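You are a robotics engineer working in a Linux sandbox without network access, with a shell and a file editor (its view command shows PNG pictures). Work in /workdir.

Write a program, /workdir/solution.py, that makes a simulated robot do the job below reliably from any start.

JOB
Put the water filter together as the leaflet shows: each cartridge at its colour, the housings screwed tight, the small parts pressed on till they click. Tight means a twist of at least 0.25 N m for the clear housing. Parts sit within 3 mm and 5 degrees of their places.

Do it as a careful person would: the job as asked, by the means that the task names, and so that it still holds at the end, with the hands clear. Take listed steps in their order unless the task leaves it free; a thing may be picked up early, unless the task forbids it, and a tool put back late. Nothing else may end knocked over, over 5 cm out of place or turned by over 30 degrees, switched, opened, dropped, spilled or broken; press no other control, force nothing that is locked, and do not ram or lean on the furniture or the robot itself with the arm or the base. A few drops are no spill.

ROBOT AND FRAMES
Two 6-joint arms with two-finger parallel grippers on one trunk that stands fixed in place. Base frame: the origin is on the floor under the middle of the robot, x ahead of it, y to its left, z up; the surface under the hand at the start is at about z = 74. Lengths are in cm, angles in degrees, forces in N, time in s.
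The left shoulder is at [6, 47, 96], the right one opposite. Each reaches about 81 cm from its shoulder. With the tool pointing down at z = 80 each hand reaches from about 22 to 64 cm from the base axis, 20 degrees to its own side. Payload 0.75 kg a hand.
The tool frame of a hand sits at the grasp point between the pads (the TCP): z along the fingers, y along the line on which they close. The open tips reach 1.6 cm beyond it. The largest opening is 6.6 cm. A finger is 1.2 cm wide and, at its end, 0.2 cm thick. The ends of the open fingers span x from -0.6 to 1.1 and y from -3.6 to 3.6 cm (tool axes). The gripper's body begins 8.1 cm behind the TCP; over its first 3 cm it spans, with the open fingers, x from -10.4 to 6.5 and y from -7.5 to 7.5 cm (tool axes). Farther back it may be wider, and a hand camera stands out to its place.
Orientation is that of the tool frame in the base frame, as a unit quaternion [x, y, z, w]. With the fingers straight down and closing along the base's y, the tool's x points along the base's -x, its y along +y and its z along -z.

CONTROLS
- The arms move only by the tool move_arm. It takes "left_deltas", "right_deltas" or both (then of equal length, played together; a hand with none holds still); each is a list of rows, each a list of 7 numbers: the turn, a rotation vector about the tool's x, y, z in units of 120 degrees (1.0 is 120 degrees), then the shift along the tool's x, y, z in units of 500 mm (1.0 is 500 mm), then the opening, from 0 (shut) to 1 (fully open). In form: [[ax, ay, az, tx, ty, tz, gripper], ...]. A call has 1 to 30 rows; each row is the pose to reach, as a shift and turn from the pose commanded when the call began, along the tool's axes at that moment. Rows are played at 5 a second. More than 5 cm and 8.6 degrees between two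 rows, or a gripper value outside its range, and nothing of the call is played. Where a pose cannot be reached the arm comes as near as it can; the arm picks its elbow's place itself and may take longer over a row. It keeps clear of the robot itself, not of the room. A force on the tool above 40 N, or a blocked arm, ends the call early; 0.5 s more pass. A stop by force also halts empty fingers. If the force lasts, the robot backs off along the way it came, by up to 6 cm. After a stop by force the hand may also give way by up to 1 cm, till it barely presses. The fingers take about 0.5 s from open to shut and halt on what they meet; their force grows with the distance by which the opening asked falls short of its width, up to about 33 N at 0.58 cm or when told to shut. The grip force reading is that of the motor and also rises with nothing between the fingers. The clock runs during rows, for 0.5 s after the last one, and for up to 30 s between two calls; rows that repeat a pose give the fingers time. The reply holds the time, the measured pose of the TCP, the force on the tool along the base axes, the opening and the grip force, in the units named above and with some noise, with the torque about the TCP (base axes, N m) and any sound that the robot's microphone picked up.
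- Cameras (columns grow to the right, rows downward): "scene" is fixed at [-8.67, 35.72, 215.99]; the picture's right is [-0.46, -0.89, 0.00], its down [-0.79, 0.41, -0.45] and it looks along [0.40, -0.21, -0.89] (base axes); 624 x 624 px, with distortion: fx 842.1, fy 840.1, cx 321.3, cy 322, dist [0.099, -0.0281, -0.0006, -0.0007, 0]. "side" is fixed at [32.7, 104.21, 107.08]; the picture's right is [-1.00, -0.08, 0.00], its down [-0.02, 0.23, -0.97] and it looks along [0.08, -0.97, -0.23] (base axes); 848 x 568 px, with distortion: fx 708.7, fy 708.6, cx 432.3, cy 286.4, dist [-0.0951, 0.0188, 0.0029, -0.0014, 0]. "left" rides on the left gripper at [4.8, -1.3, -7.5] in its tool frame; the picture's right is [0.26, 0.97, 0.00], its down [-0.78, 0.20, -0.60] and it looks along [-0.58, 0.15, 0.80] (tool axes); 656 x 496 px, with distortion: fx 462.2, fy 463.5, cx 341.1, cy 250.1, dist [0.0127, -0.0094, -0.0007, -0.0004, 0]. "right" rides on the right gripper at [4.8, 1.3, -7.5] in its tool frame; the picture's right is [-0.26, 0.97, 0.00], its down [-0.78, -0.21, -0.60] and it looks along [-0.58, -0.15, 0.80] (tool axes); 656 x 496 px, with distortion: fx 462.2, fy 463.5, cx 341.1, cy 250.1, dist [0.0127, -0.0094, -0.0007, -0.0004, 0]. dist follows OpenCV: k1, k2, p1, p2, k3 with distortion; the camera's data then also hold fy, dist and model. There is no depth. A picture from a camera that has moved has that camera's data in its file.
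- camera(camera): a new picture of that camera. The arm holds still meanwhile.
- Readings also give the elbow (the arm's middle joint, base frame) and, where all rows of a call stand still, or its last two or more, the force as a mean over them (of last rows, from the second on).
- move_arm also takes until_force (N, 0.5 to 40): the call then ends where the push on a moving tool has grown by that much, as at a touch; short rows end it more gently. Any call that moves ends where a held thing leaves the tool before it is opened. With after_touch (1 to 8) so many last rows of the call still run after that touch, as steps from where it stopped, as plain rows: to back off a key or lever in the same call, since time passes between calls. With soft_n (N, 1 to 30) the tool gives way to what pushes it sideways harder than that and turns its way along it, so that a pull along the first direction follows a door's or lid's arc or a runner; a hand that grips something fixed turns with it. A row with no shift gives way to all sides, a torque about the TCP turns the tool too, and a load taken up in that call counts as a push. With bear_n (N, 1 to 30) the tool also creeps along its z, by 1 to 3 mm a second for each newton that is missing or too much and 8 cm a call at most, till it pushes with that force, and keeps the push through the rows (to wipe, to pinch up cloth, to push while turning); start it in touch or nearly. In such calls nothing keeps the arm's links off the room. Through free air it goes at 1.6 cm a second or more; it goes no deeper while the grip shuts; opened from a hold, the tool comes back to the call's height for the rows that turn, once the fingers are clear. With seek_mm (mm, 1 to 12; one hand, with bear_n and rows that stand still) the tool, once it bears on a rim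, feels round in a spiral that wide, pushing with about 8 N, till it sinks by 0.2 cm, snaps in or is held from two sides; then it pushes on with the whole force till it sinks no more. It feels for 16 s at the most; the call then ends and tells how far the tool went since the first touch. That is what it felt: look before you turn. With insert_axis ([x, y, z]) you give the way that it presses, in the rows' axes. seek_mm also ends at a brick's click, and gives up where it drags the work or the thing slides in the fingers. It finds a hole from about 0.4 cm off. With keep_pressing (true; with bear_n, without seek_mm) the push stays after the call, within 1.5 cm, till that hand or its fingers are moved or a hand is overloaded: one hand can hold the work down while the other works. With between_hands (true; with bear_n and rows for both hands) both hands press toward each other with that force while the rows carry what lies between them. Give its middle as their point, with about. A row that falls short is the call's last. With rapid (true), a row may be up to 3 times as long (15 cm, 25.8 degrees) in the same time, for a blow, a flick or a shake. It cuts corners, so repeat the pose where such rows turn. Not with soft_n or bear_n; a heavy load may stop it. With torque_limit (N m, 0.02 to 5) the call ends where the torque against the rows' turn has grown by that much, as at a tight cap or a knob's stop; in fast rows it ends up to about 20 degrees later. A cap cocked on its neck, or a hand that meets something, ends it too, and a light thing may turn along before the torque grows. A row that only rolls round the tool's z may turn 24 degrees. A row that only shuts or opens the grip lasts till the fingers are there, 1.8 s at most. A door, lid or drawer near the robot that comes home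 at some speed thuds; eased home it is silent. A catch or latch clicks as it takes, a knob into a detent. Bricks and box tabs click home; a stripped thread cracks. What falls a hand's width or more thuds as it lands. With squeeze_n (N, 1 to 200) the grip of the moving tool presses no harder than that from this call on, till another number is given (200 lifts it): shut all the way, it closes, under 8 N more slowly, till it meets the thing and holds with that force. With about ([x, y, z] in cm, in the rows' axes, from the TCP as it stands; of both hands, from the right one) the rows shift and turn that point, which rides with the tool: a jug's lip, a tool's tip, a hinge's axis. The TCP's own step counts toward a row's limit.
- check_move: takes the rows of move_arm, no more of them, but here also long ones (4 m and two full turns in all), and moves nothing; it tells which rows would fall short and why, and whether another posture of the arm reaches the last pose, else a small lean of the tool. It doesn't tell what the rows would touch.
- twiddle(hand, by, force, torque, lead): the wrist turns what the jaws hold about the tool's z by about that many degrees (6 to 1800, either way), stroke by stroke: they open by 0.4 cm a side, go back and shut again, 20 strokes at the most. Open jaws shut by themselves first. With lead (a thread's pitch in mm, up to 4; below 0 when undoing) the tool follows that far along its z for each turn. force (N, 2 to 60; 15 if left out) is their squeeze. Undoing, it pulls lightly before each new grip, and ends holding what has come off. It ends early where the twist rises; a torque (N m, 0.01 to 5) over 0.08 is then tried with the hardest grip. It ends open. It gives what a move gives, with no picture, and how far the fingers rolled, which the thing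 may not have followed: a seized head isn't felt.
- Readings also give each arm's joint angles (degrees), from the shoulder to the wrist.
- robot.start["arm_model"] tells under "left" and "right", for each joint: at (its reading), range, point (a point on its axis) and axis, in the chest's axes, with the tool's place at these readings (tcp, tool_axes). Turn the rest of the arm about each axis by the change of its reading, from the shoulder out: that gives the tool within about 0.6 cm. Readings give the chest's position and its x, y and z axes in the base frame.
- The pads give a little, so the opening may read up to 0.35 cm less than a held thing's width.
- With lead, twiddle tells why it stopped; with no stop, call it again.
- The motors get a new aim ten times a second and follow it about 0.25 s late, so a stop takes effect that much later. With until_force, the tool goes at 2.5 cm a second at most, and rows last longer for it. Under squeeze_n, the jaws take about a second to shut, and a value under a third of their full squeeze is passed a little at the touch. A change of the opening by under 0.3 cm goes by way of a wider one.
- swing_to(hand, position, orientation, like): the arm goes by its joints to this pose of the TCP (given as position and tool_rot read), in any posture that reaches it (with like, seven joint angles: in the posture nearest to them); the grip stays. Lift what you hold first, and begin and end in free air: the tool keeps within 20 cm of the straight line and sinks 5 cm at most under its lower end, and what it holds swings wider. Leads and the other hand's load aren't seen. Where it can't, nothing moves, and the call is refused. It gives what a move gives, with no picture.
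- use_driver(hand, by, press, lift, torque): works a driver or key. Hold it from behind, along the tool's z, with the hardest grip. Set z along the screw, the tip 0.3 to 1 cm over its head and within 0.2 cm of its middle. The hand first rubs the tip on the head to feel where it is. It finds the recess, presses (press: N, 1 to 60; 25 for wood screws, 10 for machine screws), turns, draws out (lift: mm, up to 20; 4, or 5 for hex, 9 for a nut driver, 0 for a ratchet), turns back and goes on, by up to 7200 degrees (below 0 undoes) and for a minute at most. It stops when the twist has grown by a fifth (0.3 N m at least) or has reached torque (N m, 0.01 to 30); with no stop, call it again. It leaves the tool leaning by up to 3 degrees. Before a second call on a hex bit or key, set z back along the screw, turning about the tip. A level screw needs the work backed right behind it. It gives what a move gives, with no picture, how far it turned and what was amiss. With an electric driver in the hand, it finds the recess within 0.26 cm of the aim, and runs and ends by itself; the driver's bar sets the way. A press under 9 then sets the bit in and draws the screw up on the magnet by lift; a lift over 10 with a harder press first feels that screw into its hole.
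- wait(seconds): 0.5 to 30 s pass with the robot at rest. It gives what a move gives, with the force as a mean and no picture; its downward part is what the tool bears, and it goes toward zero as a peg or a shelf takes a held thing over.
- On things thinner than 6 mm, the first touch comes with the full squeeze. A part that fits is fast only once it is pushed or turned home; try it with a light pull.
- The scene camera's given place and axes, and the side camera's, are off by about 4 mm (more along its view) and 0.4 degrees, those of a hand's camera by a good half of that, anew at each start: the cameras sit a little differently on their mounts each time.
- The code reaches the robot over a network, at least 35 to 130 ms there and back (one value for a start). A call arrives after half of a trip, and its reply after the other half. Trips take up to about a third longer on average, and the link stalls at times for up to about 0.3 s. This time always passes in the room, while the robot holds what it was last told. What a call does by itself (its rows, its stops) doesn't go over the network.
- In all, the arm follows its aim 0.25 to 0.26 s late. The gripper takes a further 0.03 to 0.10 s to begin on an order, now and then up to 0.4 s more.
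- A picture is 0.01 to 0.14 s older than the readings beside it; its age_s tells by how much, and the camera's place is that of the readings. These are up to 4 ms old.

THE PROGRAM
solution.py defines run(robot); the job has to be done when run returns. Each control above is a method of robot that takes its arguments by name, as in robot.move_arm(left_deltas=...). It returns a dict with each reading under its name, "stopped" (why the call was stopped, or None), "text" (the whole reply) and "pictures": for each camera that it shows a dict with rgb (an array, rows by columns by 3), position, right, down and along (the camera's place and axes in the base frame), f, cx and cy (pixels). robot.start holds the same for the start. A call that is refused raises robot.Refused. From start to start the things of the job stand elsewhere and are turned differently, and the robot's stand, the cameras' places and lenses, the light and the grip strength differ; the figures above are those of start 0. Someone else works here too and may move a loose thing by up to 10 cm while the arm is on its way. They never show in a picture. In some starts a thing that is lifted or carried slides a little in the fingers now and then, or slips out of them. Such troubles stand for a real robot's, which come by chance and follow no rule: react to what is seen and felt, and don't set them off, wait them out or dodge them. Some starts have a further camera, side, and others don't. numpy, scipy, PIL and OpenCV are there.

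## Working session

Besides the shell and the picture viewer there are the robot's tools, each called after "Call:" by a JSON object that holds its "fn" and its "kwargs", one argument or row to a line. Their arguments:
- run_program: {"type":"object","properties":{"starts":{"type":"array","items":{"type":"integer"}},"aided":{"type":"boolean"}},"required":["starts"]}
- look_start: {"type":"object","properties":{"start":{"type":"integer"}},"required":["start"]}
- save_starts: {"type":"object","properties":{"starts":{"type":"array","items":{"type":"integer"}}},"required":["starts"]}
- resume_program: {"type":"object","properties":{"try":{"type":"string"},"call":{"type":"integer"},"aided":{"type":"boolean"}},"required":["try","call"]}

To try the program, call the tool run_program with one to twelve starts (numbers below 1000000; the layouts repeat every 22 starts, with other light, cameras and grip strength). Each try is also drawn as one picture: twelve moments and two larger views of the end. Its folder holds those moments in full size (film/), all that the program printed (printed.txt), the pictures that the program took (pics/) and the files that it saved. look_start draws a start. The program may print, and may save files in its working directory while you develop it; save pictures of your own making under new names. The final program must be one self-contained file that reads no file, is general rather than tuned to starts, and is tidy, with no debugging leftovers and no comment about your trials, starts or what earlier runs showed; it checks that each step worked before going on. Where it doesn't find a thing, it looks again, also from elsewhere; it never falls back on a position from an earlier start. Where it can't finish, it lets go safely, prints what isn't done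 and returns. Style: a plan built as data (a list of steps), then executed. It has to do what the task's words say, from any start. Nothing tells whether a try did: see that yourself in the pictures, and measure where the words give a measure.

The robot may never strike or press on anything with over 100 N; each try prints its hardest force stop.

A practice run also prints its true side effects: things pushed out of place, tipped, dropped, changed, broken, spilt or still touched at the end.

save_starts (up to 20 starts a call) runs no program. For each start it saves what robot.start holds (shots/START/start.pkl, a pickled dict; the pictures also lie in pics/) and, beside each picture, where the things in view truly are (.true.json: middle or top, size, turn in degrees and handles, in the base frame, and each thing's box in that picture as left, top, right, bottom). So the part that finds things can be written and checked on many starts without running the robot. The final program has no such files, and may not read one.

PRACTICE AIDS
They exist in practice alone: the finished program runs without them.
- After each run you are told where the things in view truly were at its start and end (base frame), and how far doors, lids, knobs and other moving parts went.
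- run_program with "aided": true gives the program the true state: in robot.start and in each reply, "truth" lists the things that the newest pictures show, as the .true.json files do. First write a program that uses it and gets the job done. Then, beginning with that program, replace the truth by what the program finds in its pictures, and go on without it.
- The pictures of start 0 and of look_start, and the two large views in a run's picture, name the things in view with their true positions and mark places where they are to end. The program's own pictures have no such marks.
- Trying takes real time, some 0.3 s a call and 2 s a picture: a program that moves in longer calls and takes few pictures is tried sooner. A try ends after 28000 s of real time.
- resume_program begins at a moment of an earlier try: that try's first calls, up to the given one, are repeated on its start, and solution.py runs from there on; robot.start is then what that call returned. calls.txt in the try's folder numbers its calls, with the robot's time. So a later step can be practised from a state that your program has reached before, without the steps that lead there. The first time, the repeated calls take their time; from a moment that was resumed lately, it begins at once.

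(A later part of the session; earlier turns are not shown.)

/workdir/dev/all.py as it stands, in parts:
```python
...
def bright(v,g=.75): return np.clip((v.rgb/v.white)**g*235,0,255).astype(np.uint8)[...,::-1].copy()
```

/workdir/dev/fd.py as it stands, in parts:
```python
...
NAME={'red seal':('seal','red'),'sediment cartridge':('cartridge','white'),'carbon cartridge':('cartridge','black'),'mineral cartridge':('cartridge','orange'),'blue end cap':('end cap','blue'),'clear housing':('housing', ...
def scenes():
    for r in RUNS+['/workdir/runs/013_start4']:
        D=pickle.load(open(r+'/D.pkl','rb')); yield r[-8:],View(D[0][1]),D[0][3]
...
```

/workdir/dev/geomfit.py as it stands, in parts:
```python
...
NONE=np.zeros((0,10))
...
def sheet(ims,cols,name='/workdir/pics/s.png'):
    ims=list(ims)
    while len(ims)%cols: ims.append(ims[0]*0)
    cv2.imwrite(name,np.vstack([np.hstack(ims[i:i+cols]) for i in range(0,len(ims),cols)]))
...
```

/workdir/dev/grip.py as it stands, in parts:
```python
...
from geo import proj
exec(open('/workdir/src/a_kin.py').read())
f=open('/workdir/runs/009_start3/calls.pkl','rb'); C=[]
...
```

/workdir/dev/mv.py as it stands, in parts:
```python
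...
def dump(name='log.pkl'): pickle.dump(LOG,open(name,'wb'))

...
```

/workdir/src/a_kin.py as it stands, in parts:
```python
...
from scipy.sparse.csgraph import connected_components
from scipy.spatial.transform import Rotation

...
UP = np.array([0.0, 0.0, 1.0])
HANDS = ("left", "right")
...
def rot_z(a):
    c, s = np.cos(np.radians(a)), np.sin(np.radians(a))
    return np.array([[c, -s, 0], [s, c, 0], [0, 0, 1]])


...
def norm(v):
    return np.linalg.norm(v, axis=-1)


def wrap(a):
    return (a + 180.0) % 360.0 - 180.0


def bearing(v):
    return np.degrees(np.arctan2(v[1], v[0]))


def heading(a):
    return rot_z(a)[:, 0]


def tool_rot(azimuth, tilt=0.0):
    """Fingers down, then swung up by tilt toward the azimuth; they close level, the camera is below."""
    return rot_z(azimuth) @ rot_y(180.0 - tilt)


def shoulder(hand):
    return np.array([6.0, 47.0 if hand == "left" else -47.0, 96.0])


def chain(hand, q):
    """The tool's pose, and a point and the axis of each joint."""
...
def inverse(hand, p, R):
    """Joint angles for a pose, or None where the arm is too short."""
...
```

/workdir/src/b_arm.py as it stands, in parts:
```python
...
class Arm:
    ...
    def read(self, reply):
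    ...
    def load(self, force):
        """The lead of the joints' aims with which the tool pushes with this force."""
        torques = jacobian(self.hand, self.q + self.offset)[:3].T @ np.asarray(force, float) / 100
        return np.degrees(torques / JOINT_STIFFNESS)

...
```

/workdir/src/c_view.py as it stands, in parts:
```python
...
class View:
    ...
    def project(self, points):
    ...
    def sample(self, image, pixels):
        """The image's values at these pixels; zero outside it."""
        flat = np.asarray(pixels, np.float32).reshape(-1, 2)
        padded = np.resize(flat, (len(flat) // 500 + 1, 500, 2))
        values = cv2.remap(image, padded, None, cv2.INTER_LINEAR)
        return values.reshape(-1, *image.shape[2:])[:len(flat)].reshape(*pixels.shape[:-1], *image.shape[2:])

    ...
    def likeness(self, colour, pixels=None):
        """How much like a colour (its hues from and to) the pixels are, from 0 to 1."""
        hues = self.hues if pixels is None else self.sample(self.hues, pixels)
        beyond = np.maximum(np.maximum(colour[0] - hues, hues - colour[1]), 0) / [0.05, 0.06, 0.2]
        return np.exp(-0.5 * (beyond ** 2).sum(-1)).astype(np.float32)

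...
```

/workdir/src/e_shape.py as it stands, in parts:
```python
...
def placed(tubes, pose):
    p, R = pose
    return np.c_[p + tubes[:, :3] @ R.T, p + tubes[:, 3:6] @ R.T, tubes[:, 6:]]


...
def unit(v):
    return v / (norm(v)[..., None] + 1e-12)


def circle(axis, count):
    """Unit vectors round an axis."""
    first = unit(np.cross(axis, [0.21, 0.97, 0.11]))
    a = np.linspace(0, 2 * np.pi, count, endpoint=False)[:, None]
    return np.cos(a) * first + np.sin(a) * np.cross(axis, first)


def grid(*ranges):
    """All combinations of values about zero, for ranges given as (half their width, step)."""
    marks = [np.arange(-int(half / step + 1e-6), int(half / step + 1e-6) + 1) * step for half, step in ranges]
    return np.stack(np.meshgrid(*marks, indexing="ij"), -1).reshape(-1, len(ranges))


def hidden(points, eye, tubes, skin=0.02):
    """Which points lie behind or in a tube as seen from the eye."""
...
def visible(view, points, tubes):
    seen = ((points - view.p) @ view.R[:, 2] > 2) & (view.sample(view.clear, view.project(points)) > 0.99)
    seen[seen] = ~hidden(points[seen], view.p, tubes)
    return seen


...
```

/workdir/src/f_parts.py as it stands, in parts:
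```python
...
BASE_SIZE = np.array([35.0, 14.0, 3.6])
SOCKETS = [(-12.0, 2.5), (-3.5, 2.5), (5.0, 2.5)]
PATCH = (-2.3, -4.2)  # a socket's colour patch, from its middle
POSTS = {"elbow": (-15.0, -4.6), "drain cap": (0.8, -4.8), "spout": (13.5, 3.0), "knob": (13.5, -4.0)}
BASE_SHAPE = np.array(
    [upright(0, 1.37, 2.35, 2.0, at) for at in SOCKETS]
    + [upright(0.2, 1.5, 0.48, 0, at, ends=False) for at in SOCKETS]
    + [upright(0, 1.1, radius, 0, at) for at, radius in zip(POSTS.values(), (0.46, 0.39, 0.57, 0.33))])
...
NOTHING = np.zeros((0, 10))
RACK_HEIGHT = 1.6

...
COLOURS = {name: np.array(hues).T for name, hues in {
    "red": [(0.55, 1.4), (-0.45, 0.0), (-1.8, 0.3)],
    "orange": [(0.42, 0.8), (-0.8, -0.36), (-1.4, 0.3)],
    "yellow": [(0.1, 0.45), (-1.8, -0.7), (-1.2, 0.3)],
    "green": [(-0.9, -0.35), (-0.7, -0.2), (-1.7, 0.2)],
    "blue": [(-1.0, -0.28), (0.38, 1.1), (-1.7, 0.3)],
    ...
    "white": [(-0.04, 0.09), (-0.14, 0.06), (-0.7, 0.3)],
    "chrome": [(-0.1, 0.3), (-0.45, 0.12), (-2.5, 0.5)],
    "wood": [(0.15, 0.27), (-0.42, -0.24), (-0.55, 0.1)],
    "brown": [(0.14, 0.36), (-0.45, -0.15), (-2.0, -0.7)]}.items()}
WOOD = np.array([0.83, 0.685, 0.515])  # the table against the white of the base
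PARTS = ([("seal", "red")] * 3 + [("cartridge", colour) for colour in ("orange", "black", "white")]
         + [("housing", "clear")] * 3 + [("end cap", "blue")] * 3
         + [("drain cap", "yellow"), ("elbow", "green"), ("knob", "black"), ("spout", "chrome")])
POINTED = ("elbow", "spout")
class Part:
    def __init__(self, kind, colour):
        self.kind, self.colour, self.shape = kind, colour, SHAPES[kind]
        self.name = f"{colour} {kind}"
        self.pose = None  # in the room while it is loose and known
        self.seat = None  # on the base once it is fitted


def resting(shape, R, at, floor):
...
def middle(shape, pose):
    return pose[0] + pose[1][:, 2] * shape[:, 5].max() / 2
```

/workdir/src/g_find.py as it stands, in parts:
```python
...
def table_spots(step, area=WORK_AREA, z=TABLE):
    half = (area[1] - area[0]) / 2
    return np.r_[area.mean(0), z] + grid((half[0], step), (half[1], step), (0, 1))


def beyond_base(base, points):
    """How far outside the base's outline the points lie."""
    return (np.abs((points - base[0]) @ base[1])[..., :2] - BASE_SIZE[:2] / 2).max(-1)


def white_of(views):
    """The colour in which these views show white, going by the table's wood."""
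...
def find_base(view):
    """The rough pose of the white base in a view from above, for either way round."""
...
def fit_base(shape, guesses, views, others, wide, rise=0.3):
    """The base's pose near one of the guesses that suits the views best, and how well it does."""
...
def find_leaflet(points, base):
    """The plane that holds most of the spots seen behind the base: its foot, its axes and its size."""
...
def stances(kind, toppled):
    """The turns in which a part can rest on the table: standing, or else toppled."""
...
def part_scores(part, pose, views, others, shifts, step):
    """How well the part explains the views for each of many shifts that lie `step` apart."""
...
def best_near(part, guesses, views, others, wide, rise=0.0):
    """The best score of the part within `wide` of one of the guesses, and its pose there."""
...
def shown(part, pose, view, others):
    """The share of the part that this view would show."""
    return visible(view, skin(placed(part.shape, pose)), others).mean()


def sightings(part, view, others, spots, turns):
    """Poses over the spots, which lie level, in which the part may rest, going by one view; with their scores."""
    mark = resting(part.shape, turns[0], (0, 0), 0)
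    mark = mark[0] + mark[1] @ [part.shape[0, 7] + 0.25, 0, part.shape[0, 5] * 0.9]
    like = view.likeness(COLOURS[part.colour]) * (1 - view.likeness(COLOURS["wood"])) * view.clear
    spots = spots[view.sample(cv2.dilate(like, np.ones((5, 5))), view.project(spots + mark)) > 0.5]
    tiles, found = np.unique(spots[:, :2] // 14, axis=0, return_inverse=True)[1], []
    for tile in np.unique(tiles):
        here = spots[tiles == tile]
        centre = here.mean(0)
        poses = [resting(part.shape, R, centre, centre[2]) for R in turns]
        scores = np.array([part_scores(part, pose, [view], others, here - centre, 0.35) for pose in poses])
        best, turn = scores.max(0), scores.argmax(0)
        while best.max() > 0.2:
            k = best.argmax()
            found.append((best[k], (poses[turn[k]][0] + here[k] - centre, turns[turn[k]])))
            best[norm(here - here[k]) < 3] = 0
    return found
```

View /workdir/pics/s.png

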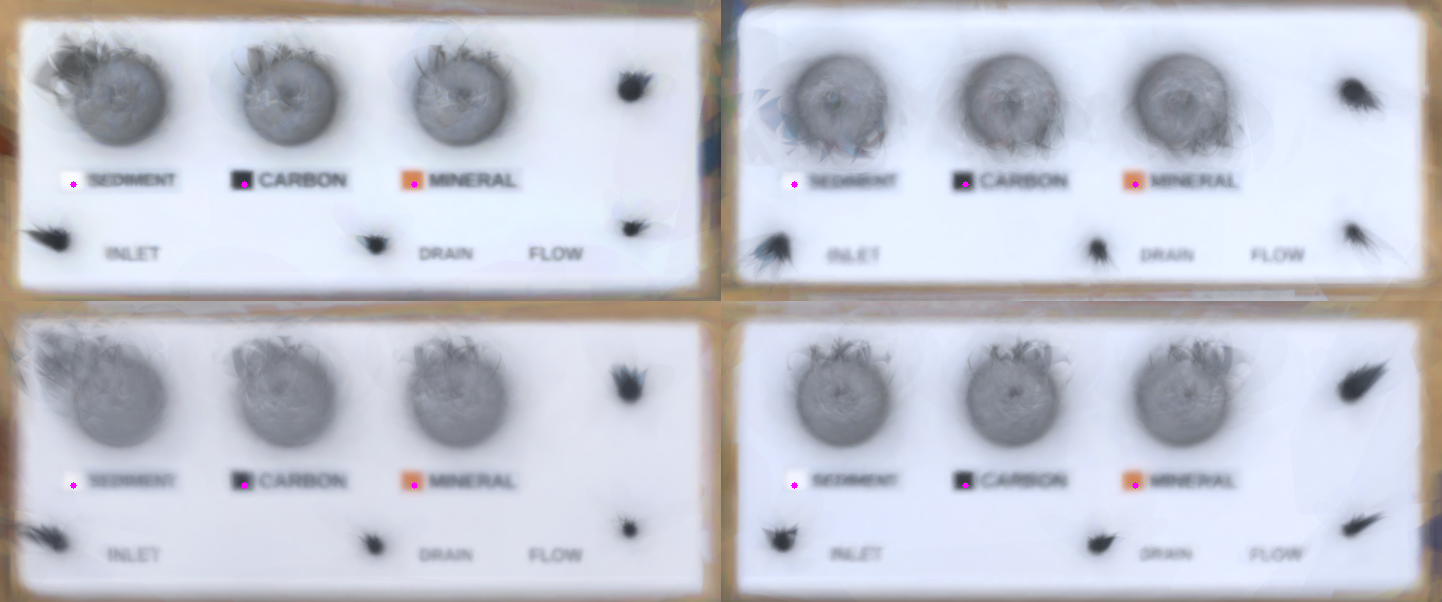

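```bash
cd /workdir; sed -i 's/PATCH = (-2.3, -4.2)/PATCH = (-2.4, -4.0)/' src/f_parts.py; cat > src/h_room.py <<'E'


# ---------------------------------------------------------------- the room

def shell(tubes, step=0.8):
    """Points all over the outside of tubes."""
    points = [np.zeros((0, 3))]
    for tube in tubes:
        a, b, outer = tube[:3], tube[3:6], tube[6]
        ring = outer * circle(unit(b - a), int(4 + 6.3 * outer / step))
        points += [centre + ring for centre in np.linspace(a, b, 2 + int(norm(b - a) / step))]
        points += [end + ring[::2] / 2 for end in (a, b) if not tube[7]]
    return np.vstack(points)


def arm_tubes(arm):
    """Tubes that cover an arm in a picture."""
    p, R, points, _ = chain(arm.hand, arm.q + arm.offset)
    links = [(points[0] - 20 * UP, points[0], 8), (points[0], points[2], 5.5), (points[2], points[3], 5.5),
             (points[3] - 4 * R[:, 2], p - 7 * R[:, 2], 8.5), (p - 8 * R[:, 2], p + 2 * R[:, 2], 6),
             (p + R @ [0, 0, -12], p + R @ [-12, 0, -12], 4)]
    return np.array([[*a, *b, radius, 0, 0, 1] for a, b, radius in links])


class Room:
    """What is known of the table: the base, the parts on and round it, and the things that must stay put."""

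    def __init__(self, base, leaflet):
        self.base, self.leaflet, self.floor = base, leaflet, base[0][2] - BASE_SIZE[2]
        self.parts = [Part(*kind) for kind in PARTS]
        foot, R, (width, length) = leaflet
        self.fixed = foot + (grid((width / 2, 1.2), (length / 2, 1.2), (0, 1)) + [0, length / 2, 0]) @ R.T

    def loose(self):
        return [part for part in self.parts if part.pose is not None]

    def filter_shape(self):
        """The base with the parts fitted so far, in its own frame."""
        return np.vstack([BASE_SHAPE] + [placed(part.shape, part.seat) for part in self.parts if part.seat])

    def loose_tubes(self, without=()):
        return np.vstack([NOTHING] + [placed(part.shape, part.pose) for part in self.loose() if part not in without])

    def tubes(self, without=()):
        return np.vstack([placed(self.filter_shape(), self.base), self.loose_tubes(without)])

    def points(self, without=()):
        """Points on everything that stands on the table."""
        box = grid(*[(half, half / round(half / 0.9)) for half in BASE_SIZE / 2])
        box = box[(np.abs(box[:, :2]) > BASE_SIZE[:2] / 2 - 0.1).any(1) | (box[:, 2] > BASE_SIZE[2] / 2 - 0.1)]
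        return np.vstack([self.fixed, self.base[0] + (box - UP * BASE_SIZE[2] / 2) @ self.base[1].T,
                          shell(self.tubes(without))])

    def open_table(self, step, margin):
        """Spots of the table, less those under the base or the leaflet or within `margin` of them."""
        spots, (foot, R, (width, _)) = table_spots(step, z=self.floor), self.leaflet
        local = (spots - foot) @ R
        covered = (np.abs(local[:, 0]) < width / 2 + margin) & (local[:, 2] < margin)
        return spots[~covered & (beyond_base(self.base, spots) > margin)]

    def search(self, part, view, witnesses, others, toppled=False):
        """The most likely resting pose of a part and its score: sought in one view, judged also by the others."""
        table = self.open_table(0.35, 0.5)
        floors = [table + UP * RACK_HEIGHT * (part.kind == "seal" and not toppled)]
        if toppled:
            floors.append(self.base[0] + grid(*[(half, 0.35) for half in BASE_SIZE[:2] / 2], (0, 1)) @ self.base[1].T)
        taken = np.vstack([shell(self.loose_tubes([part])), shell(placed(self.filter_shape(), self.base)),
                           part.missed_at])
        turns, found = stances(part.kind, False) + (stances(part.kind, True) if toppled else []), []
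        others = np.vstack([others, self.tubes([part])])
        for spots in floors:
            spots = spots[np.min([norm((spots - shoulder(hand))[:, :2]) for hand in HANDS], 0) < 81]
            found += sightings(part, view, others, spots[cKDTree(taken[:, :2]).query(spots[:, :2])[0] > 0.7], turns)
        judged = [(0.0, None)]
        for score, pose in sorted(found, key=lambda item: -item[0])[:8]:
            if score < 0.6 * judged[0][0] or self.overlaps(part, pose):
                continue
            seen = [v for v in witnesses if shown(part, pose, v, others) > 0.45]
            if len(seen) > 1:
                seen = sorted(seen, key=lambda v: norm(v.p - pose[0]))[:5]
                yaws = {"elbow": range(0, 360, 20), "spout": (-15, 0, 15)}.get(part.kind, [0])
                second, better = best_near(part, [(pose[0], rot_z(yaw) @ pose[1]) for yaw in yaws], seen, others, 1.0)
                score, pose = (score + second) / 2, better if second > 0.3 else pose
            judged = sorted(judged + [(score * (1 if len(seen) > 1 else 0.8), pose)], key=lambda item: -item[0])
        return judged[0]

    def overlaps(self, part, pose):
        """Whether the part would share its place with another one."""
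        own = placed(part.shape, pose)
        return any(norm((middle(part.shape, pose) - middle(other.shape, other.pose))[:2])
                   < 0.8 * (own[:, 6].max() + other.shape[:, 6].max()) for other in self.loose() if other is not part)

    def map_clutter(self, scenes, views):
        """Marks what else stands on the table: low where it is brown, else as tall as a bottle's parts may be.
        A scene is a view from above with the tubes that cover the arms in it."""
        spots, solid = self.open_table(0.7, 1.5), self.tubes()
        solid[:, 6:] = solid[:, 6:] * [1, 0, 0, 0] + [0.7, 0, 0, 1]
        solid[:, 2] -= 0.5

        def wood(view):
            return view.sample(cv2.erode(view.likeness(COLOURS["wood"]) * view.clear, np.ones((3, 3))),
                               view.project(spots)) > 0.5

        spots = spots[sum(2 * wood(view) for view, _ in scenes) + sum(wood(view) for view in views) < 2]
        view, arms = scenes[-1]
        inside = view.sample(view.clear, view.project(spots)) > 0.5
        spots = spots[inside & ~hidden(spots, view.p, np.vstack([solid, arms]))]
        hues = view.sample(view.hues, view.project(spots + 0.5 * UP))
        pairs = cKDTree(spots)
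        cold = (hues[:, 0] < 0.1) & (hues[:, 1] > -0.2)
        tall = np.array([cold[near].sum() >= 3 for near in pairs.query_ball_point(spots, 1.1)])
        dark = np.array([(hues[near, 2] < -0.62).sum() >= 3 for near in pairs.query_ball_point(spots, 1.1)])
        columns = np.unique((spots[tall] / 1.2).round(), axis=0) * 1.2 * [1, 1, 0] + UP * self.floor
        self.fixed = np.vstack([self.fixed, shell(self.rack_ribs())]
                               + [spots[dark & ~tall] + UP * z for z in (0.4, 1.0)]
                               + [columns + UP * z for z in np.linspace(0.5, CLUTTER_HEIGHT, 8)])

    def rack_ribs(self):
        """The ribs on which the seals lie; they run across the row of seals."""
        seals = np.array([part.pose[0] for part in self.loose() if part.kind == "seal"])
        if len(seals) < 2:
            return NOTHING
        along = np.linalg.svd((seals - seals.mean(0)) * [1, 1, 0])[2][0]
        return np.array([[*middle_ - 3.8 * np.cross(UP, along), *middle_ + 3.8 * np.cross(UP, along), 0.25, 0, 0, 1]
                         for seal in seals for middle_ in seal - 0.25 * UP + np.outer([-1.5, 1.5], along)])
E
python - <<'E'
s=open('/workdir/src/f_parts.py').read()
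s=s.replace("RACK_HEIGHT = 1.6","RACK_HEIGHT, CLUTTER_HEIGHT = 1.6, 11.0")
s=s.replace("        self.seat = None  # on the base once it is fitted\n","        self.seat = None  # on the base once it is fitted\n        self.missed_at = np.zeros((0, 3))  # where it seemed to be but was not\n")
open('/workdir/src/f_parts.py','w').write(s)
s=open('/workdir/src/a_kin.py').read()
s=s.replace("from scipy.spatial.transform","from scipy.spatial import cKDTree\nfrom scipy.spatial.transform")
open('/workdir/src/a_kin.py','w').write(s)
E
cat > /tmp/a.py <<'E'
import sys,resource; sys.path.insert(0,'/workdir/dev')
from fd import *
ims=[]
for s in (0,1,2,8,9,11,4):
    cams,tours,sc,truth,P=pickle.load(open(f'/tmp/t_{s}.pkl','rb'))
    for T in tours:
        w=white_of(T)
        for v in T: v.white=w
    V=tours[0]+tours[1]; sc.white=white_of([sc]); t0=time.time()
    b0,q=fit_base(BASE_SHAPE,find_base(sc),[sc],NOTHING,1.8,.01); b,q2=fit_base(BASE_SHAPE,[b0],V,NOTHING,1.8,.5)
    sc.p=sc.p+b[0]-b0[0]; room=Room(b,find_leaflet(P,b)); tb=[t for t in truth if 'base' in t['name']][0]; off=b[0][:2]-tb['centre'][:2]
    arms=np.vstack([arm_tubes(types.SimpleNamespace(hand=h,offset=np.zeros(6),q=inverse(h,shoulder(h)+heading(k*84)*27+UP*5,tool_rot(k*84)))) for h,k in (('left',-1),('right',1))])
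    o=f'{s}: '
    for part in room.parts:
        sc_,part.pose=room.search(part,sc,V,arms)
        if part.pose is None: o+=f' {part.kind[:4]} NONE'; continue
        p=part.pose; T=[t for t in truth if NAME.get(t['name'])==(part.kind,part.colour)]
        d,t=min([(norm(p[0][:2]-off+(p[1][:2,0]*2.3 if part.kind=='spout' else 0)-t['centre'][:2]),t) for t in T]+[(9,0)],key=lambda x:x[0])
        o+=f' {part.kind[:4]} {sc_:.2f}/{d:.1f}'+(f"/{wrap(bearing(p[1][:,0])-t['yaw']):.0f}" if part.kind in POINTED and t else '')
    t1=time.time(); room.map_clutter([(sc,arms)],V); print(o,round(t1-t0),round(time.time()-t1),len(room.points()),resource.getrusage(0).ru_maxrss//1000)
    pickle.dump(room,open(f'/tmp/room_{s}.pkl','wb'))
    im=bright(sc); F=room.fixed
    for k,c in ((F[:,2]<room.floor+.45,(0,255,0)),(np.abs(F[:,2]-room.floor-.5)<.01,(0,0,255)),(F[:,2]>room.floor+22,(255,0,0))):
        for p in sc.project(F[k]): cv2.circle(im,tuple(p.round().astype(int)),1,c,-1)
    for p in sc.project(shell(room.tubes())[::4]): cv2.circle(im,tuple(p.round().astype(int)),0,(255,0,255),-1)
    ims.append(im)
sheet(ims[:6],3)
E
python /tmp/a.py
```

```text
0:  seal 0.78/0.4 seal 0.74/0.2 seal 0.50/0.3 cart 0.79/0.1 cart 0.79/0.2 cart 0.59/0.3 hous 0.74/0.0 hous 0.70/0.1 hous 0.66/0.2 end  0.66/0.5 end  0.58/0.4 end  0.57/0.2 drai 0.61/9.0 elbo 0.68/0.6/-180 knob 0.38/0.3 spou 0.57/0.5/7 13 0 9364 352
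1:  seal 0.78/0.2 seal 0.74/0.1 seal 0.72/0.2 cart 0.73/0.1 cart 0.87/0.1 cart 0.83/0.2 hous 0.73/0.0 hous 0.73/0.2 hous 0.56/0.3 end  0.75/0.2 end  0.73/0.1 end  0.71/0.0 drai 0.79/9.0 elbo 0.65/0.7/179 knob 0.69/0.0 spou 0.54/0.2/4 14 0 10734 385
2:  seal 0.69/0.1 seal 0.68/0.1 seal 0.68/0.2 cart 0.86/0.1 cart 0.84/0.1 cart 0.63/0.0 hous 0.66/0.1 hous 0.64/0.2 hous 0.61/0.2 end  0.82/0.1 end  0.74/0.2 end  0.62/0.1 drai 0.79/9.0 elbo 0.73/0.4/-180 knob 0.61/0.2 spou 0.33/9.0 12 0 9162 391
8:  seal 0.74/0.3 seal 0.66/0.3 seal 0.62/0.2 cart 0.80/0.1 cart 0.78/0.1 cart 0.79/0.1 hous 0.72/0.2 hous 0.72/0.2 hous 0.72/0.1 end  0.63/0.3 end  0.62/0.3 end  0.60/0.4 drai 0.67/9.0 elbo 0.58/0.7/179 knob 0.67/0.1 spou 0.48/0.5/6 12 0 9642 391
9:  seal 0.76/0.1 seal 0.75/0.2 seal 0.68/0.2 cart 0.75/0.2 cart 0.82/0.1 cart 0.60/0.1 hous 0.70/0.1 hous 0.68/0.3 hous 0.57/0.3 end  0.72/0.1 end  0.69/0.3 end  0.44/0.2 drai 0.73/9.0 elbo 0.56/0.7/178 knob 0.64/0.2 spou 0.42/0.4/3 10 0 7156 398
11:  seal 0.80/0.2 seal 0.71/0.4 seal 0.64/0.2 cart 0.71/0.2 cart 0.81/0.2 cart 0.66/0.3 hous 0.70/0.1 hous 0.68/0.3 hous 0.65/0.3 end  0.78/0.2 end  0.74/0.2 end  0.70/0.2 drai 0.85/9.0 elbo 0.58/0.5/175 knob 0.75/0.1 spou 0.57/0.3/7 11 0 8390 406
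4:  seal 0.84/0.2 seal 0.81/0.1 seal 0.68/0.3 cart 0.84/0.2 cart 0.67/0.4 cart 0.61/0.3 hous 0.75/0.2 hous 0.73/0.1 hous 0.71/0.2 end  0.76/0.0 end  0.74/0.1 end  0.53/0.1 drai 0.83/9.0 elbo 0.71/0.5/-176 knob 0.59/0.5 spou 0.43/0.7/-8 11 0 7980 406
```

View /workdir/pics/s.png

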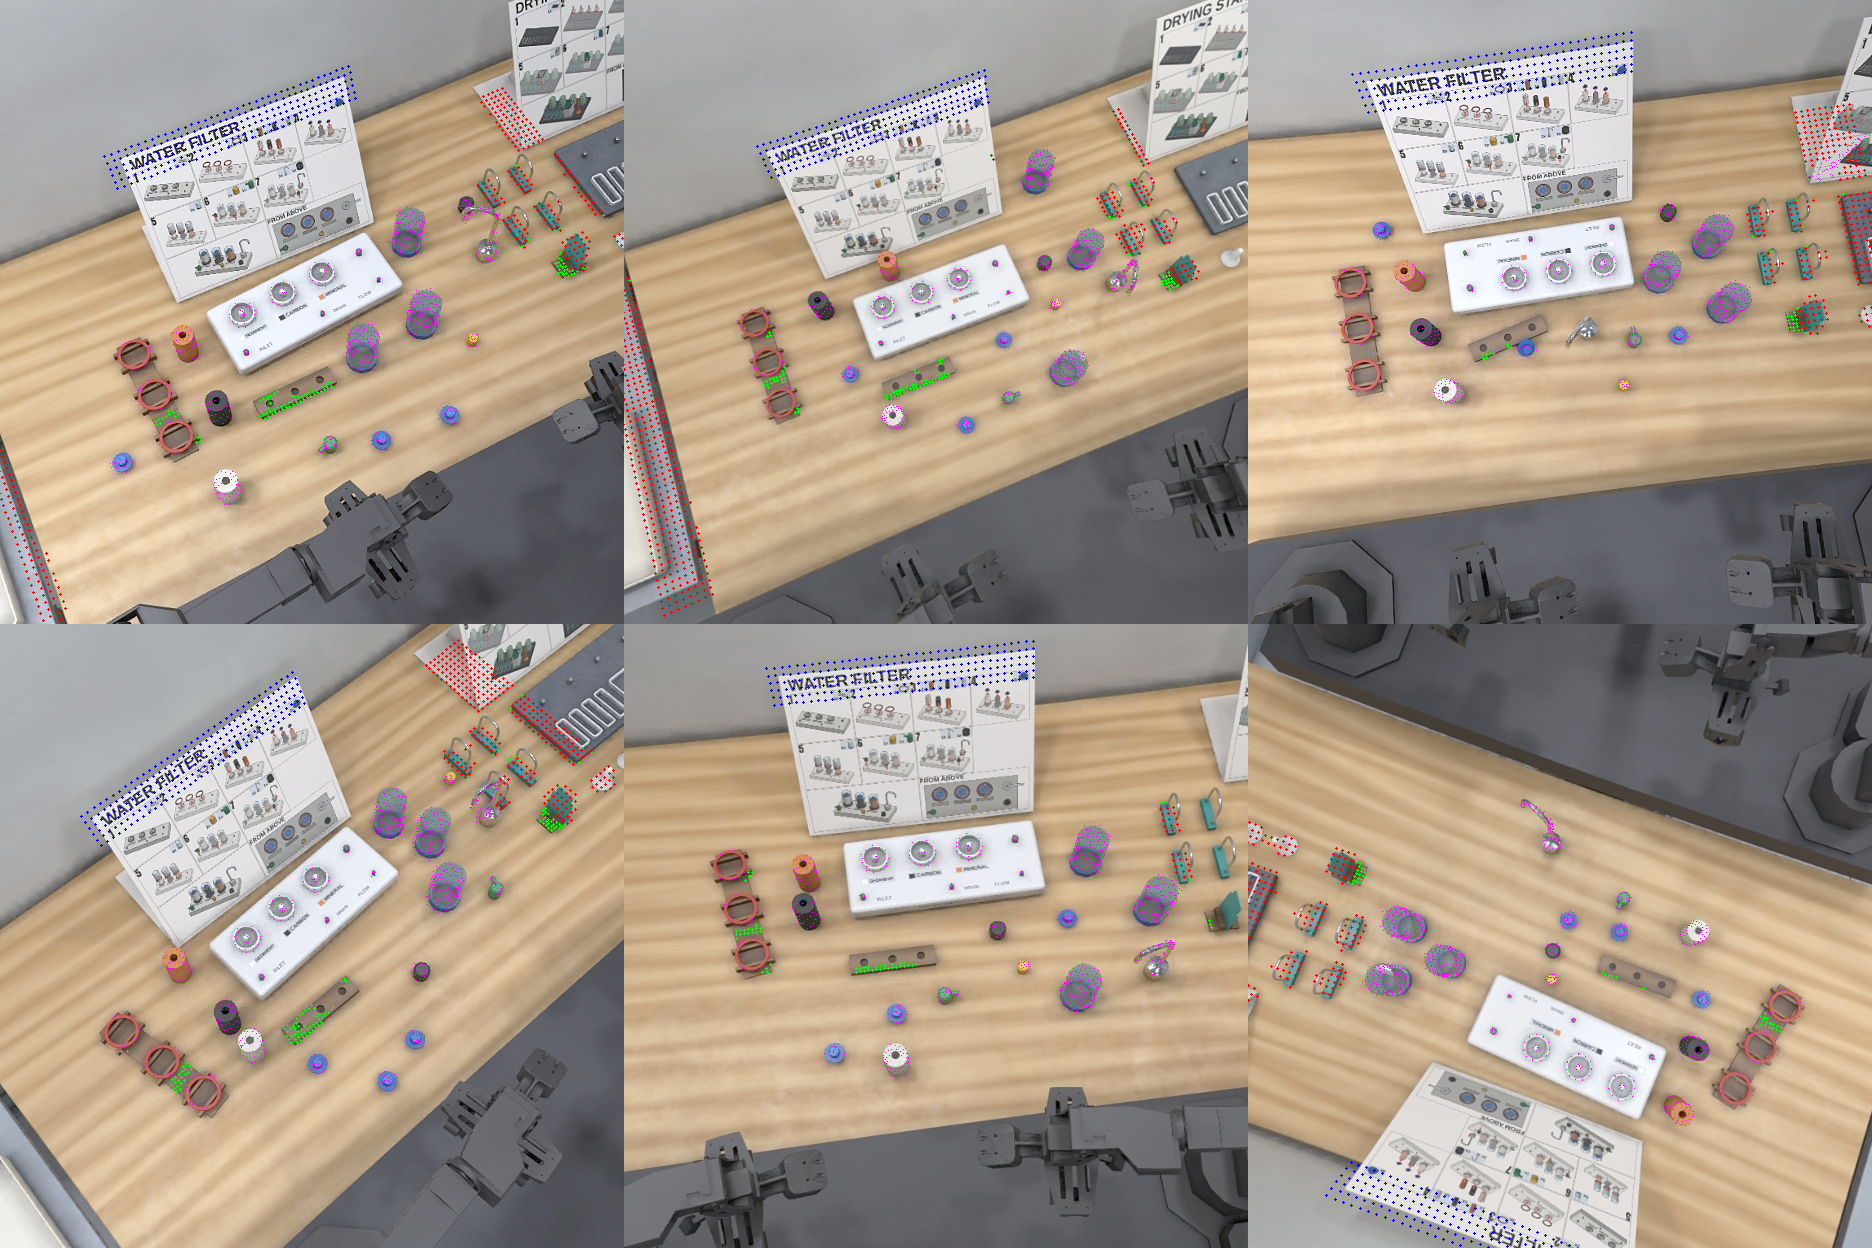

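```bash
cd /workdir; cat > /tmp/a.py <<'E'
import sys,resource; sys.path.insert(0,'/workdir/dev')
from fd import *
ims=[]
for s in (0,1,2,8,9,11,4):
    cams,tours,sc,truth,P=pickle.load(open(f'/tmp/t_{s}.pkl','rb')); room=pickle.load(open(f'/tmp/room_{s}.pkl','rb'))
    sc.white=white_of([sc]); b0,q=fit_base(BASE_SHAPE,find_base(sc),[sc],NOTHING,1.8,.01); sc.p=sc.p+room.base[0]-b0[0]
    S=table_spots(.35,z=room.floor+.5); n=len(np.unique(S[:,0])); H=sc.sample(sc.hues,sc.project(S)).reshape(n,-1,3)[::-1,::-1]
    ims+= [np.clip((H[...,2]+.9)/.9*255,0,255).astype(np.uint8),np.clip((H[...,1]+.45)/.35*255,0,255).astype(np.uint8),np.clip((H[...,0]-.1)/.25*255,0,255).astype(np.uint8)]
    part=room.parts[-1]; part.pose=None; t=[t for t in truth if 'spout' in t['name']][0]
    F=sightings(part,sc,room.tubes(),room.open_table(.35,.5),stances('spout',False)); F.sort(key=lambda f:-f[0])
    print(s,t['centre'],' '.join(f'{a:.2f}@{p[0][0]:.0f},{p[0][1]:.0f}' for a,p in F[:12]))
sheet([cv2.resize(i,None,fx=1.3,fy=1.3) for i in ims],3)
E
python /tmp/a.py
```

```text
0 [54.5, -30.1, 81.8] 0.56@53,-32 0.44@55,22 0.44@56,22 0.44@33,66 0.43@27,65 0.42@43,-15 0.41@32,33 0.41@44,27 0.41@20,50 0.40@59,22 0.39@86,-20 0.39@29,66
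1 [45.4, -36.4, 81.8] 0.57@57,17 0.57@26,65 0.55@38,18 0.53@47,-38 0.51@38,14 0.49@26,61 0.48@36,-17 0.48@69,19 0.46@56,17 0.46@74,-33 0.45@70,0 0.44@24,63
2 [45.2, 2.5, 81.8] 0.56@39,27 0.47@38,28 0.47@50,-23 0.45@62,-22 0.44@49,9 0.44@72,-50 0.43@86,-53 0.42@47,31 0.40@53,43 0.40@68,-17 0.40@74,-46 0.39@48,43
8 [52.2, -28.4, 81.8] 0.49@52,-32 0.48@73,-52 0.47@37,1 0.45@52,34 0.43@43,-54 0.42@47,-11 0.41@44,25 0.40@40,-20 0.40@65,-57 0.38@41,-58 0.38@74,-48 0.38@45,-37
9 [40.3, -43.7, 81.8] 0.53@41,-46 0.47@62,13 0.44@51,-20 0.44@31,0 0.43@53,-45 0.41@57,11 0.39@39,-30 0.39@51,-48 0.38@20,27 0.38@74,10 0.37@56,-49 0.37@37,-33
11 [29.3, -2.5, 81.8] 0.59@48,30 0.57@58,13 0.56@50,8 0.54@58,16 0.54@30,-0 0.54@48,18 0.52@37,30 0.52@58,21 0.51@47,-31 0.51@49,-46 0.51@59,28 0.51@51,28
4 [34.0, -13.9, 81.8] 0.54@35,-13 0.53@69,26 0.53@33,-31 0.52@70,-17 0.50@44,-17 0.50@69,30 0.49@32,-17 0.49@70,14 0.48@44,12 0.47@66,46 0.47@42,-37 0.47@43,-20
```

View /workdir/pics/s.png

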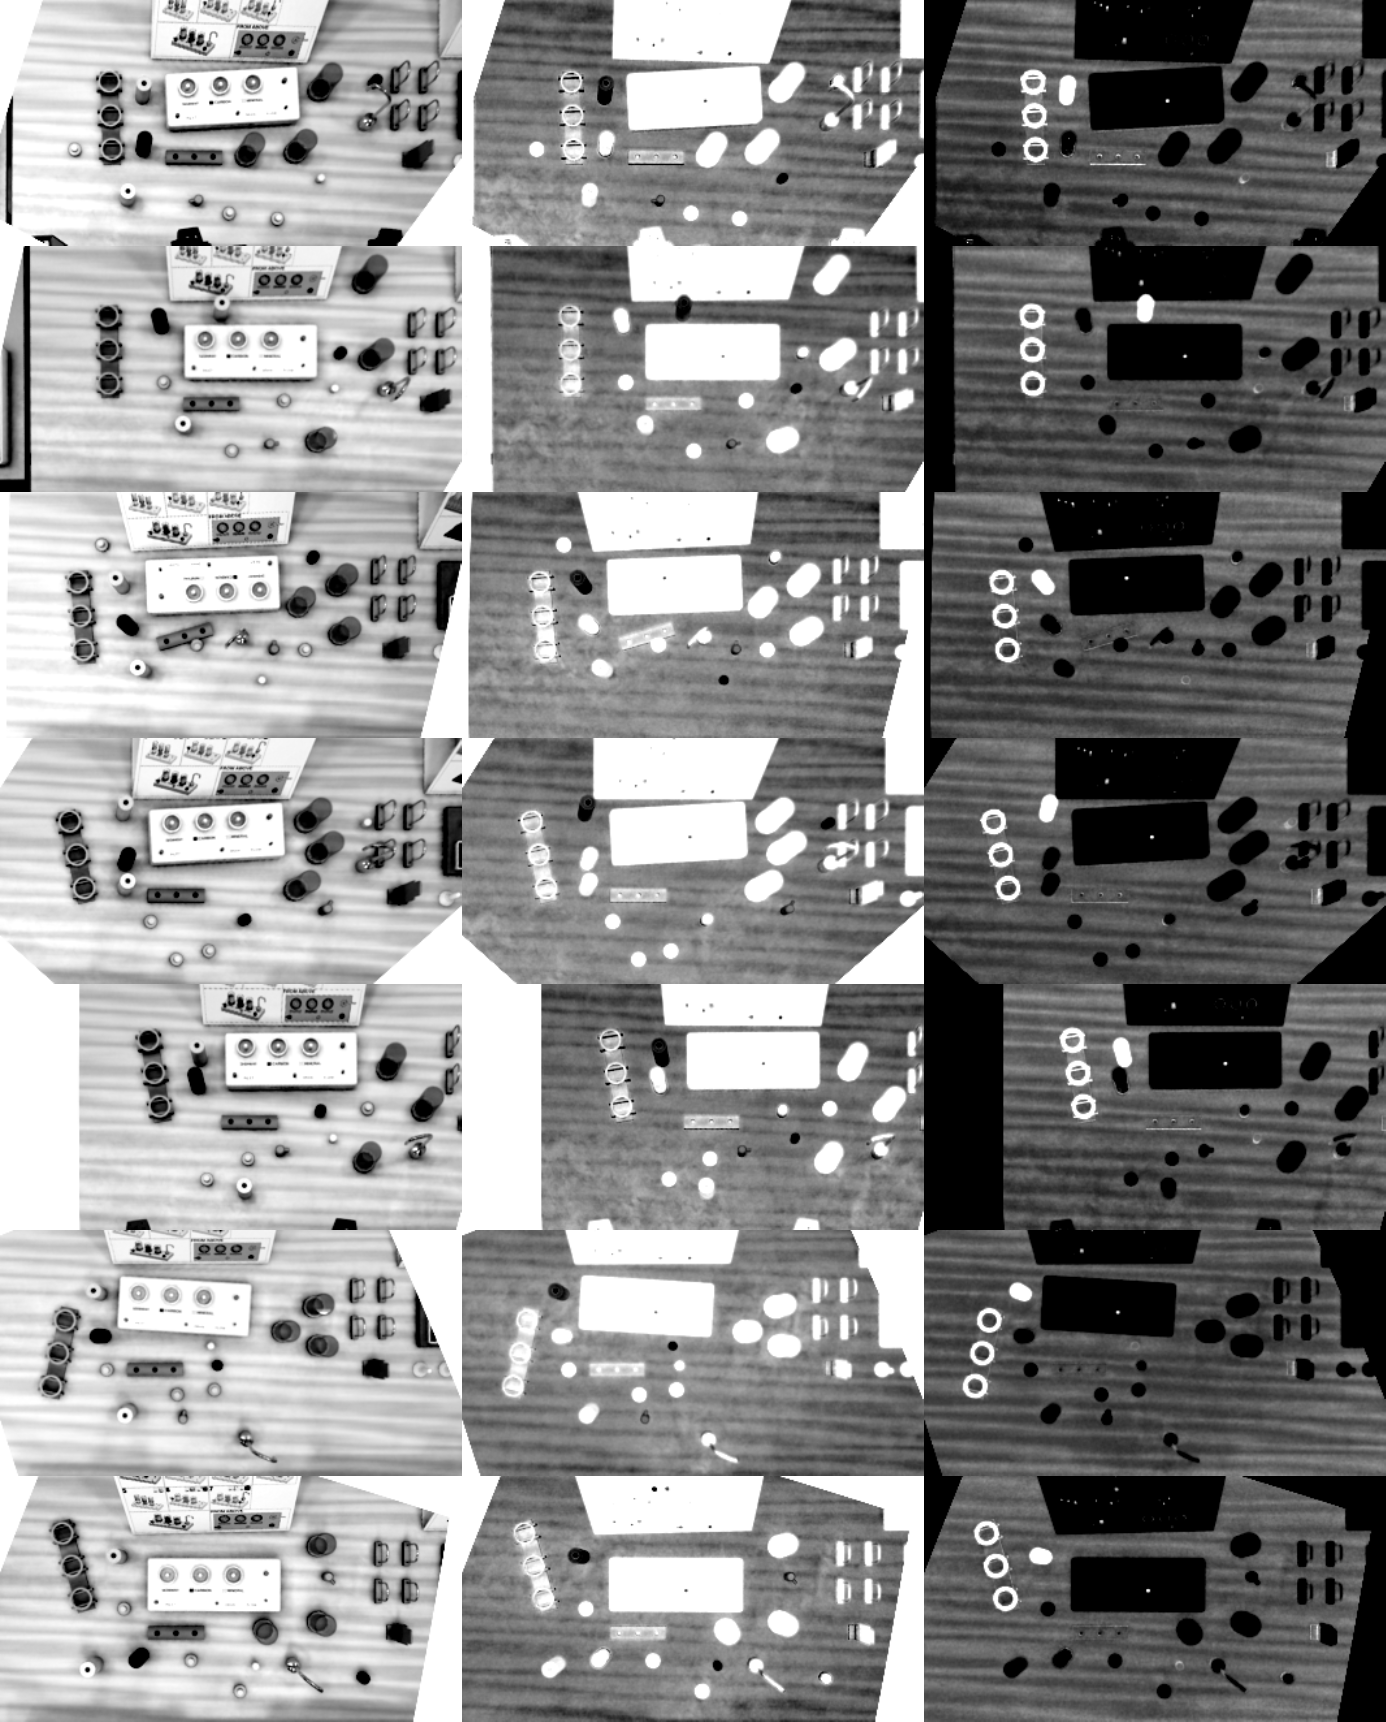

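```bash
cd /workdir; python - <<'E'
s=open('/workdir/src/f_parts.py').read()
s=s.replace('''"chrome": [(-0.1, 0.3), (-0.45, 0.12), (-2.5, 0.5)]''','''"chrome": [(-0.1, 0.12), (-0.22, 0.12), (-2.5, 0.5)]''')
s=s.replace('''"brown": [(0.14, 0.36), (-0.45, -0.15), (-2.0, -0.7)]''','''"brown": [(0.15, 0.36), (-0.24, -0.1), (-2.0, -0.66)]''')
open('/workdir/src/f_parts.py','w').write(s)
s=open('/workdir/src/g_find.py').read()
s=s.replace('''def sightings(part, view, others, spots, turns):''','''def without_known(view, known):
    """The view with these points, and all large things, painted over as bare table."""
    size = int(9 * view.focal[0] / (view.p[2] - TABLE + 10))
    mask = cv2.morphologyEx((view.likeness(COLOURS["wood"]) < 0.4).astype(np.uint8), cv2.MORPH_OPEN,
                            cv2.getStructuringElement(cv2.MORPH_ELLIPSE, (size, size)))
    for pixel in view.project(known).round().astype(int):
        cv2.circle(mask, pixel.tolist(), size // 20, 1, -1)
    mask, view = cv2.dilate(mask, np.ones((3, 3)))[..., None] > 0, copy.copy(view)
    view.hues, view.grain = np.where(mask, COLOURS["wood"].mean(0), view.hues).astype(np.float32), view.grain * ~mask
    return view


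def sightings(part, view, spots, turns):''')
s=s.replace("part_scores(part, pose, [view], others, here - centre, 0.35)","part_scores(part, pose, [view], NOTHING, here - centre, 0.35)")
s=s.replace("like = view.likeness(COLOURS[part.colour]) * (1 - view.likeness(COLOURS[\"wood\"])) * view.clear","like = view.likeness(COLOURS[part.colour]) * view.clear")
s=s.replace("while best.max() > 0.2:","while best.max() > 0.15:")
open('/workdir/src/g_find.py','w').write(s)
s=open('/workdir/src/h_room.py').read()
s=s.replace('''        for spots in floors:
''','''        if part.colour == "chrome":
            view = without_known(view, shell(others))
        for spots in floors:
''').replace("sightings(part, view, others, spots[","sightings(part, view, spots[")
s=s.replace("if score < 0.6 * judged[0][0] or self.overlaps(part, pose):","if score < 0.6 * judged[0][0] or self.overlaps(part, pose) or shown(part, pose, view, others) < 0.2:")
a=s.index("    def map_clutter"); b=s.index("    def rack_ribs")
s=s[:a]+'''    def map_clutter(self, view, arms, witnesses):
        """Marks what else stands on the table, from a view from above in which tubes cover the arms:
        brown things are low, and other spots where no view shows wood are taken to be tall."""
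        spots, solid = self.open_table(0.6, 1.0), self.tubes()
        solid[:, 6:] = solid[:, 6:] * [1, 0, 0, 0] + [0.6, 0, 0, 1]
        solid[:, 2] -= 0.5
        spots = spots[visible(view, spots, np.vstack([solid, arms]))]
        pixels = view.project(spots + 0.7 * UP)
        wood = sum(v.sample(cv2.erode(v.likeness(COLOURS["wood"]) * v.clear, np.ones((3, 3))), v.project(spots)) > 0.5
                   for v in witnesses)
        low = spots[view.likeness(COLOURS["brown"], pixels) > 0.5]
        tall = spots[(view.sample(view.hues, pixels)[:, 0] < 0.07) & (wood < 2)]
        low, tall = (some[cKDTree(some).query_ball_point(some, 0.9, return_length=True) > 3] for some in (low, tall))
        columns = np.unique(tall[:, :2].round(), axis=0) @ np.eye(2, 3) + UP * self.floor
        self.fixed = np.vstack([self.fixed, shell(self.rack_ribs()), low + 0.95 * UP]
                               + [columns + UP * z for z in np.linspace(0.5, CLUTTER_HEIGHT, 8)])

'''+s[b:]
open('/workdir/src/h_room.py','w').write(s)
E
cat > dev/sv.py <<'E'
import sys,resource; sys.path.insert(0,'/workdir/dev')
from fd import *
ims=[]
for s in (0,1,2,8,9,11,4):
    cams,tours,sc,truth,P=pickle.load(open(f'/tmp/t_{s}.pkl','rb'))
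    for T in tours:
        w=white_of(T)
        for v in T: v.white=w
    V=tours[0]+tours[1]; sc.white=white_of([sc]); t0=time.time()
    b0,q=fit_base(BASE_SHAPE,find_base(sc),[sc],NOTHING,1.8,.01); b,q2=fit_base(BASE_SHAPE,[b0],V,NOTHING,1.8,.5)
    sc.p=sc.p+b[0]-b0[0]; room=Room(b,find_leaflet(P,b)); tb=[t for t in truth if 'base' in t['name']][0]; off=b[0][:2]-tb['centre'][:2]
    arms=np.vstack([arm_tubes(types.SimpleNamespace(hand=h,offset=np.zeros(6),q=inverse(h,shoulder(h)+heading(k*84)*27+UP*5,tool_rot(k*84)))) for h,k in (('left',-1),('right',1))])
    o=f'{s}: '
    for part in room.parts:
        if part.kind=='spout':
            F=sightings(part,without_known(sc,shell(room.tubes())),room.open_table(.35,.5),stances('spout',False)); F.sort(key=lambda f:-f[0]); print('    ',[t for t in truth if 'spout' in t['name']][0]['centre'],' '.join(f'{a:.2f}@{p[0][0]:.0f},{p[0][1]:.0f}' for a,p in F[:6]))
        sc_,part.pose=room.search(part,sc,V,arms)
        if part.pose is None: o+=f' {part.kind[:4]} NONE'; continue
        p=part.pose; T=[t for t in truth if NAME.get(t['name'])==(part.kind,part.colour)]
        d,t=min([(norm(p[0][:2]-off+(p[1][:2,0]*2.3 if part.kind=='spout' else 0)-t['centre'][:2]),t) for t in T]+[(9,0)],key=lambda x:x[0])
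        o+=f' {part.kind[:4]} {sc_:.2f}/{d:.1f}'+(f"/{wrap(bearing(p[1][:,0])-t['yaw']):.0f}" if part.kind in POINTED and t else '')
    t1=time.time(); room.map_clutter(sc,arms,V); print(o,round(t1-t0),round(time.time()-t1),len(room.points()),resource.getrusage(0).ru_maxrss//1000)
    pickle.dump(room,open(f'/tmp/room_{s}.pkl','wb'))
    im=bright(sc); F=room.fixed
    for k,c in ((np.abs(F[:,2]-room.floor-.95)<.01,(0,255,0)),(np.abs(F[:,2]-room.floor-.5)<.01,(0,0,255))):
        for p in sc.project(F[k]): cv2.circle(im,tuple(p.round().astype(int)),1,c,-1)
    ims.append(im[100:520])
sheet(ims[:6],3)
E
python dev/sv.py
```

```text
     [54.5, -30.1, 81.8] 0.31@20,52 0.25@50,62 0.24@45,61 0.23@53,-32 0.22@22,19 0.22@33,60
0:  seal 0.78/0.4 seal 0.74/0.2 seal 0.50/0.3 cart 0.79/0.1 cart 0.79/0.2 cart 0.59/0.3 hous 0.74/0.0 hous 0.70/0.1 hous 0.66/0.2 end  0.66/0.5 end  0.58/0.4 end  NONE drai 0.61/9.0 elbo 0.61/0.6/-175 knob 0.38/0.3 spou 0.24/4.7/-173 22 0 10005 497
     [45.4, -36.4, 81.8] 0.39@47,-38 0.31@35,51 0.30@35,46 0.29@27,-21 0.29@24,27 0.29@27,-12
1:  seal 0.78/0.2 seal 0.74/0.1 seal 0.72/0.2 cart 0.73/0.1 cart 0.87/0.1 cart 0.83/0.2 hous 0.73/0.0 hous 0.73/0.2 hous 0.56/0.3 end  0.75/0.2 end  0.73/0.1 end  0.71/0.0 drai 0.79/9.0 elbo 0.65/0.7/179 knob 0.69/0.0 spou 0.37/0.2/4 22 1 11895 546
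     [45.2, 2.5, 81.8] 0.43@35,33 0.39@35,37 0.38@31,39 0.37@31,52 0.37@30,44 0.36@33,28
2:  seal 0.69/0.1 seal 0.68/0.2 seal 0.68/0.1 cart 0.86/0.1 cart 0.84/0.1 cart 0.63/0.0 hous 0.66/0.1 hous 0.64/0.2 hous 0.61/0.2 end  0.82/0.1 end  0.74/0.2 end  0.62/0.1 drai 0.79/9.0 elbo 0.73/0.4/-180 knob 0.61/0.2 spou 0.34/9.0 22 1 10281 546
     [52.2, -28.4, 81.8] 0.41@51,-32 0.28@43,-54 0.28@42,-52 0.25@28,6 0.23@52,-24 0.22@24,15
8:  seal 0.74/0.3 seal 0.66/0.3 seal 0.62/0.2 cart 0.80/0.1 cart 0.78/0.1 cart 0.79/0.1 hous 0.72/0.2 hous 0.72/0.2 hous 0.72/0.1 end  0.63/0.3 end  0.62/0.3 end  0.60/0.4 drai 0.67/9.0 elbo 0.58/0.7/179 knob 0.67/0.1 spou 0.38/0.5/-9 22 0 10450 546
     [40.3, -43.7, 81.8] 0.39@41,-46 0.25@26,43 0.23@31,42 0.22@27,41 0.21@40,42 0.20@24,41
9:  seal 0.76/0.1 seal 0.75/0.2 seal 0.68/0.2 cart 0.75/0.2 cart 0.82/0.1 cart 0.60/0.1 hous 0.70/0.1 hous 0.68/0.3 hous 0.57/0.3 end  0.72/0.1 end  0.69/0.3 end  0.44/0.2 drai 0.73/9.0 elbo 0.56/0.7/178 knob 0.64/0.2 spou 0.32/0.4/3 18 0 7324 546
     [29.3, -2.5, 81.8] 0.41@30,-0 0.40@31,0 0.39@48,-47 0.37@51,-15 0.34@47,-21 0.33@51,-14
11:  seal 0.80/0.2 seal 0.71/0.4 seal 0.64/0.2 cart 0.71/0.2 cart 0.81/0.2 cart 0.66/0.3 hous 0.70/0.1 hous 0.68/0.3 hous 0.65/0.3 end  0.78/0.2 end  0.74/0.2 end  0.70/0.2 drai 0.85/9.0 elbo 0.58/0.5/175 knob 0.75/0.1 spou 0.44/0.3/7 25 0 8791 551
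     [34.0, -13.9, 81.8] 0.46@36,-13 0.43@31,-17 0.31@69,20 0.29@33,-15 0.27@61,-32 0.27@69,15
4:  seal 0.84/0.2 seal 0.81/0.1 seal 0.68/0.3 cart 0.84/0.2 cart 0.67/0.4 cart 0.61/0.3 hous 0.75/0.2 hous 0.73/0.1 hous 0.71/0.2 end  0.76/0.0 end  0.74/0.1 end  0.53/0.1 drai 0.83/9.0 elbo 0.71/0.5/-176 knob 0.59/0.5 spou 0.37/0.3/-8 15 0 8287 551
```

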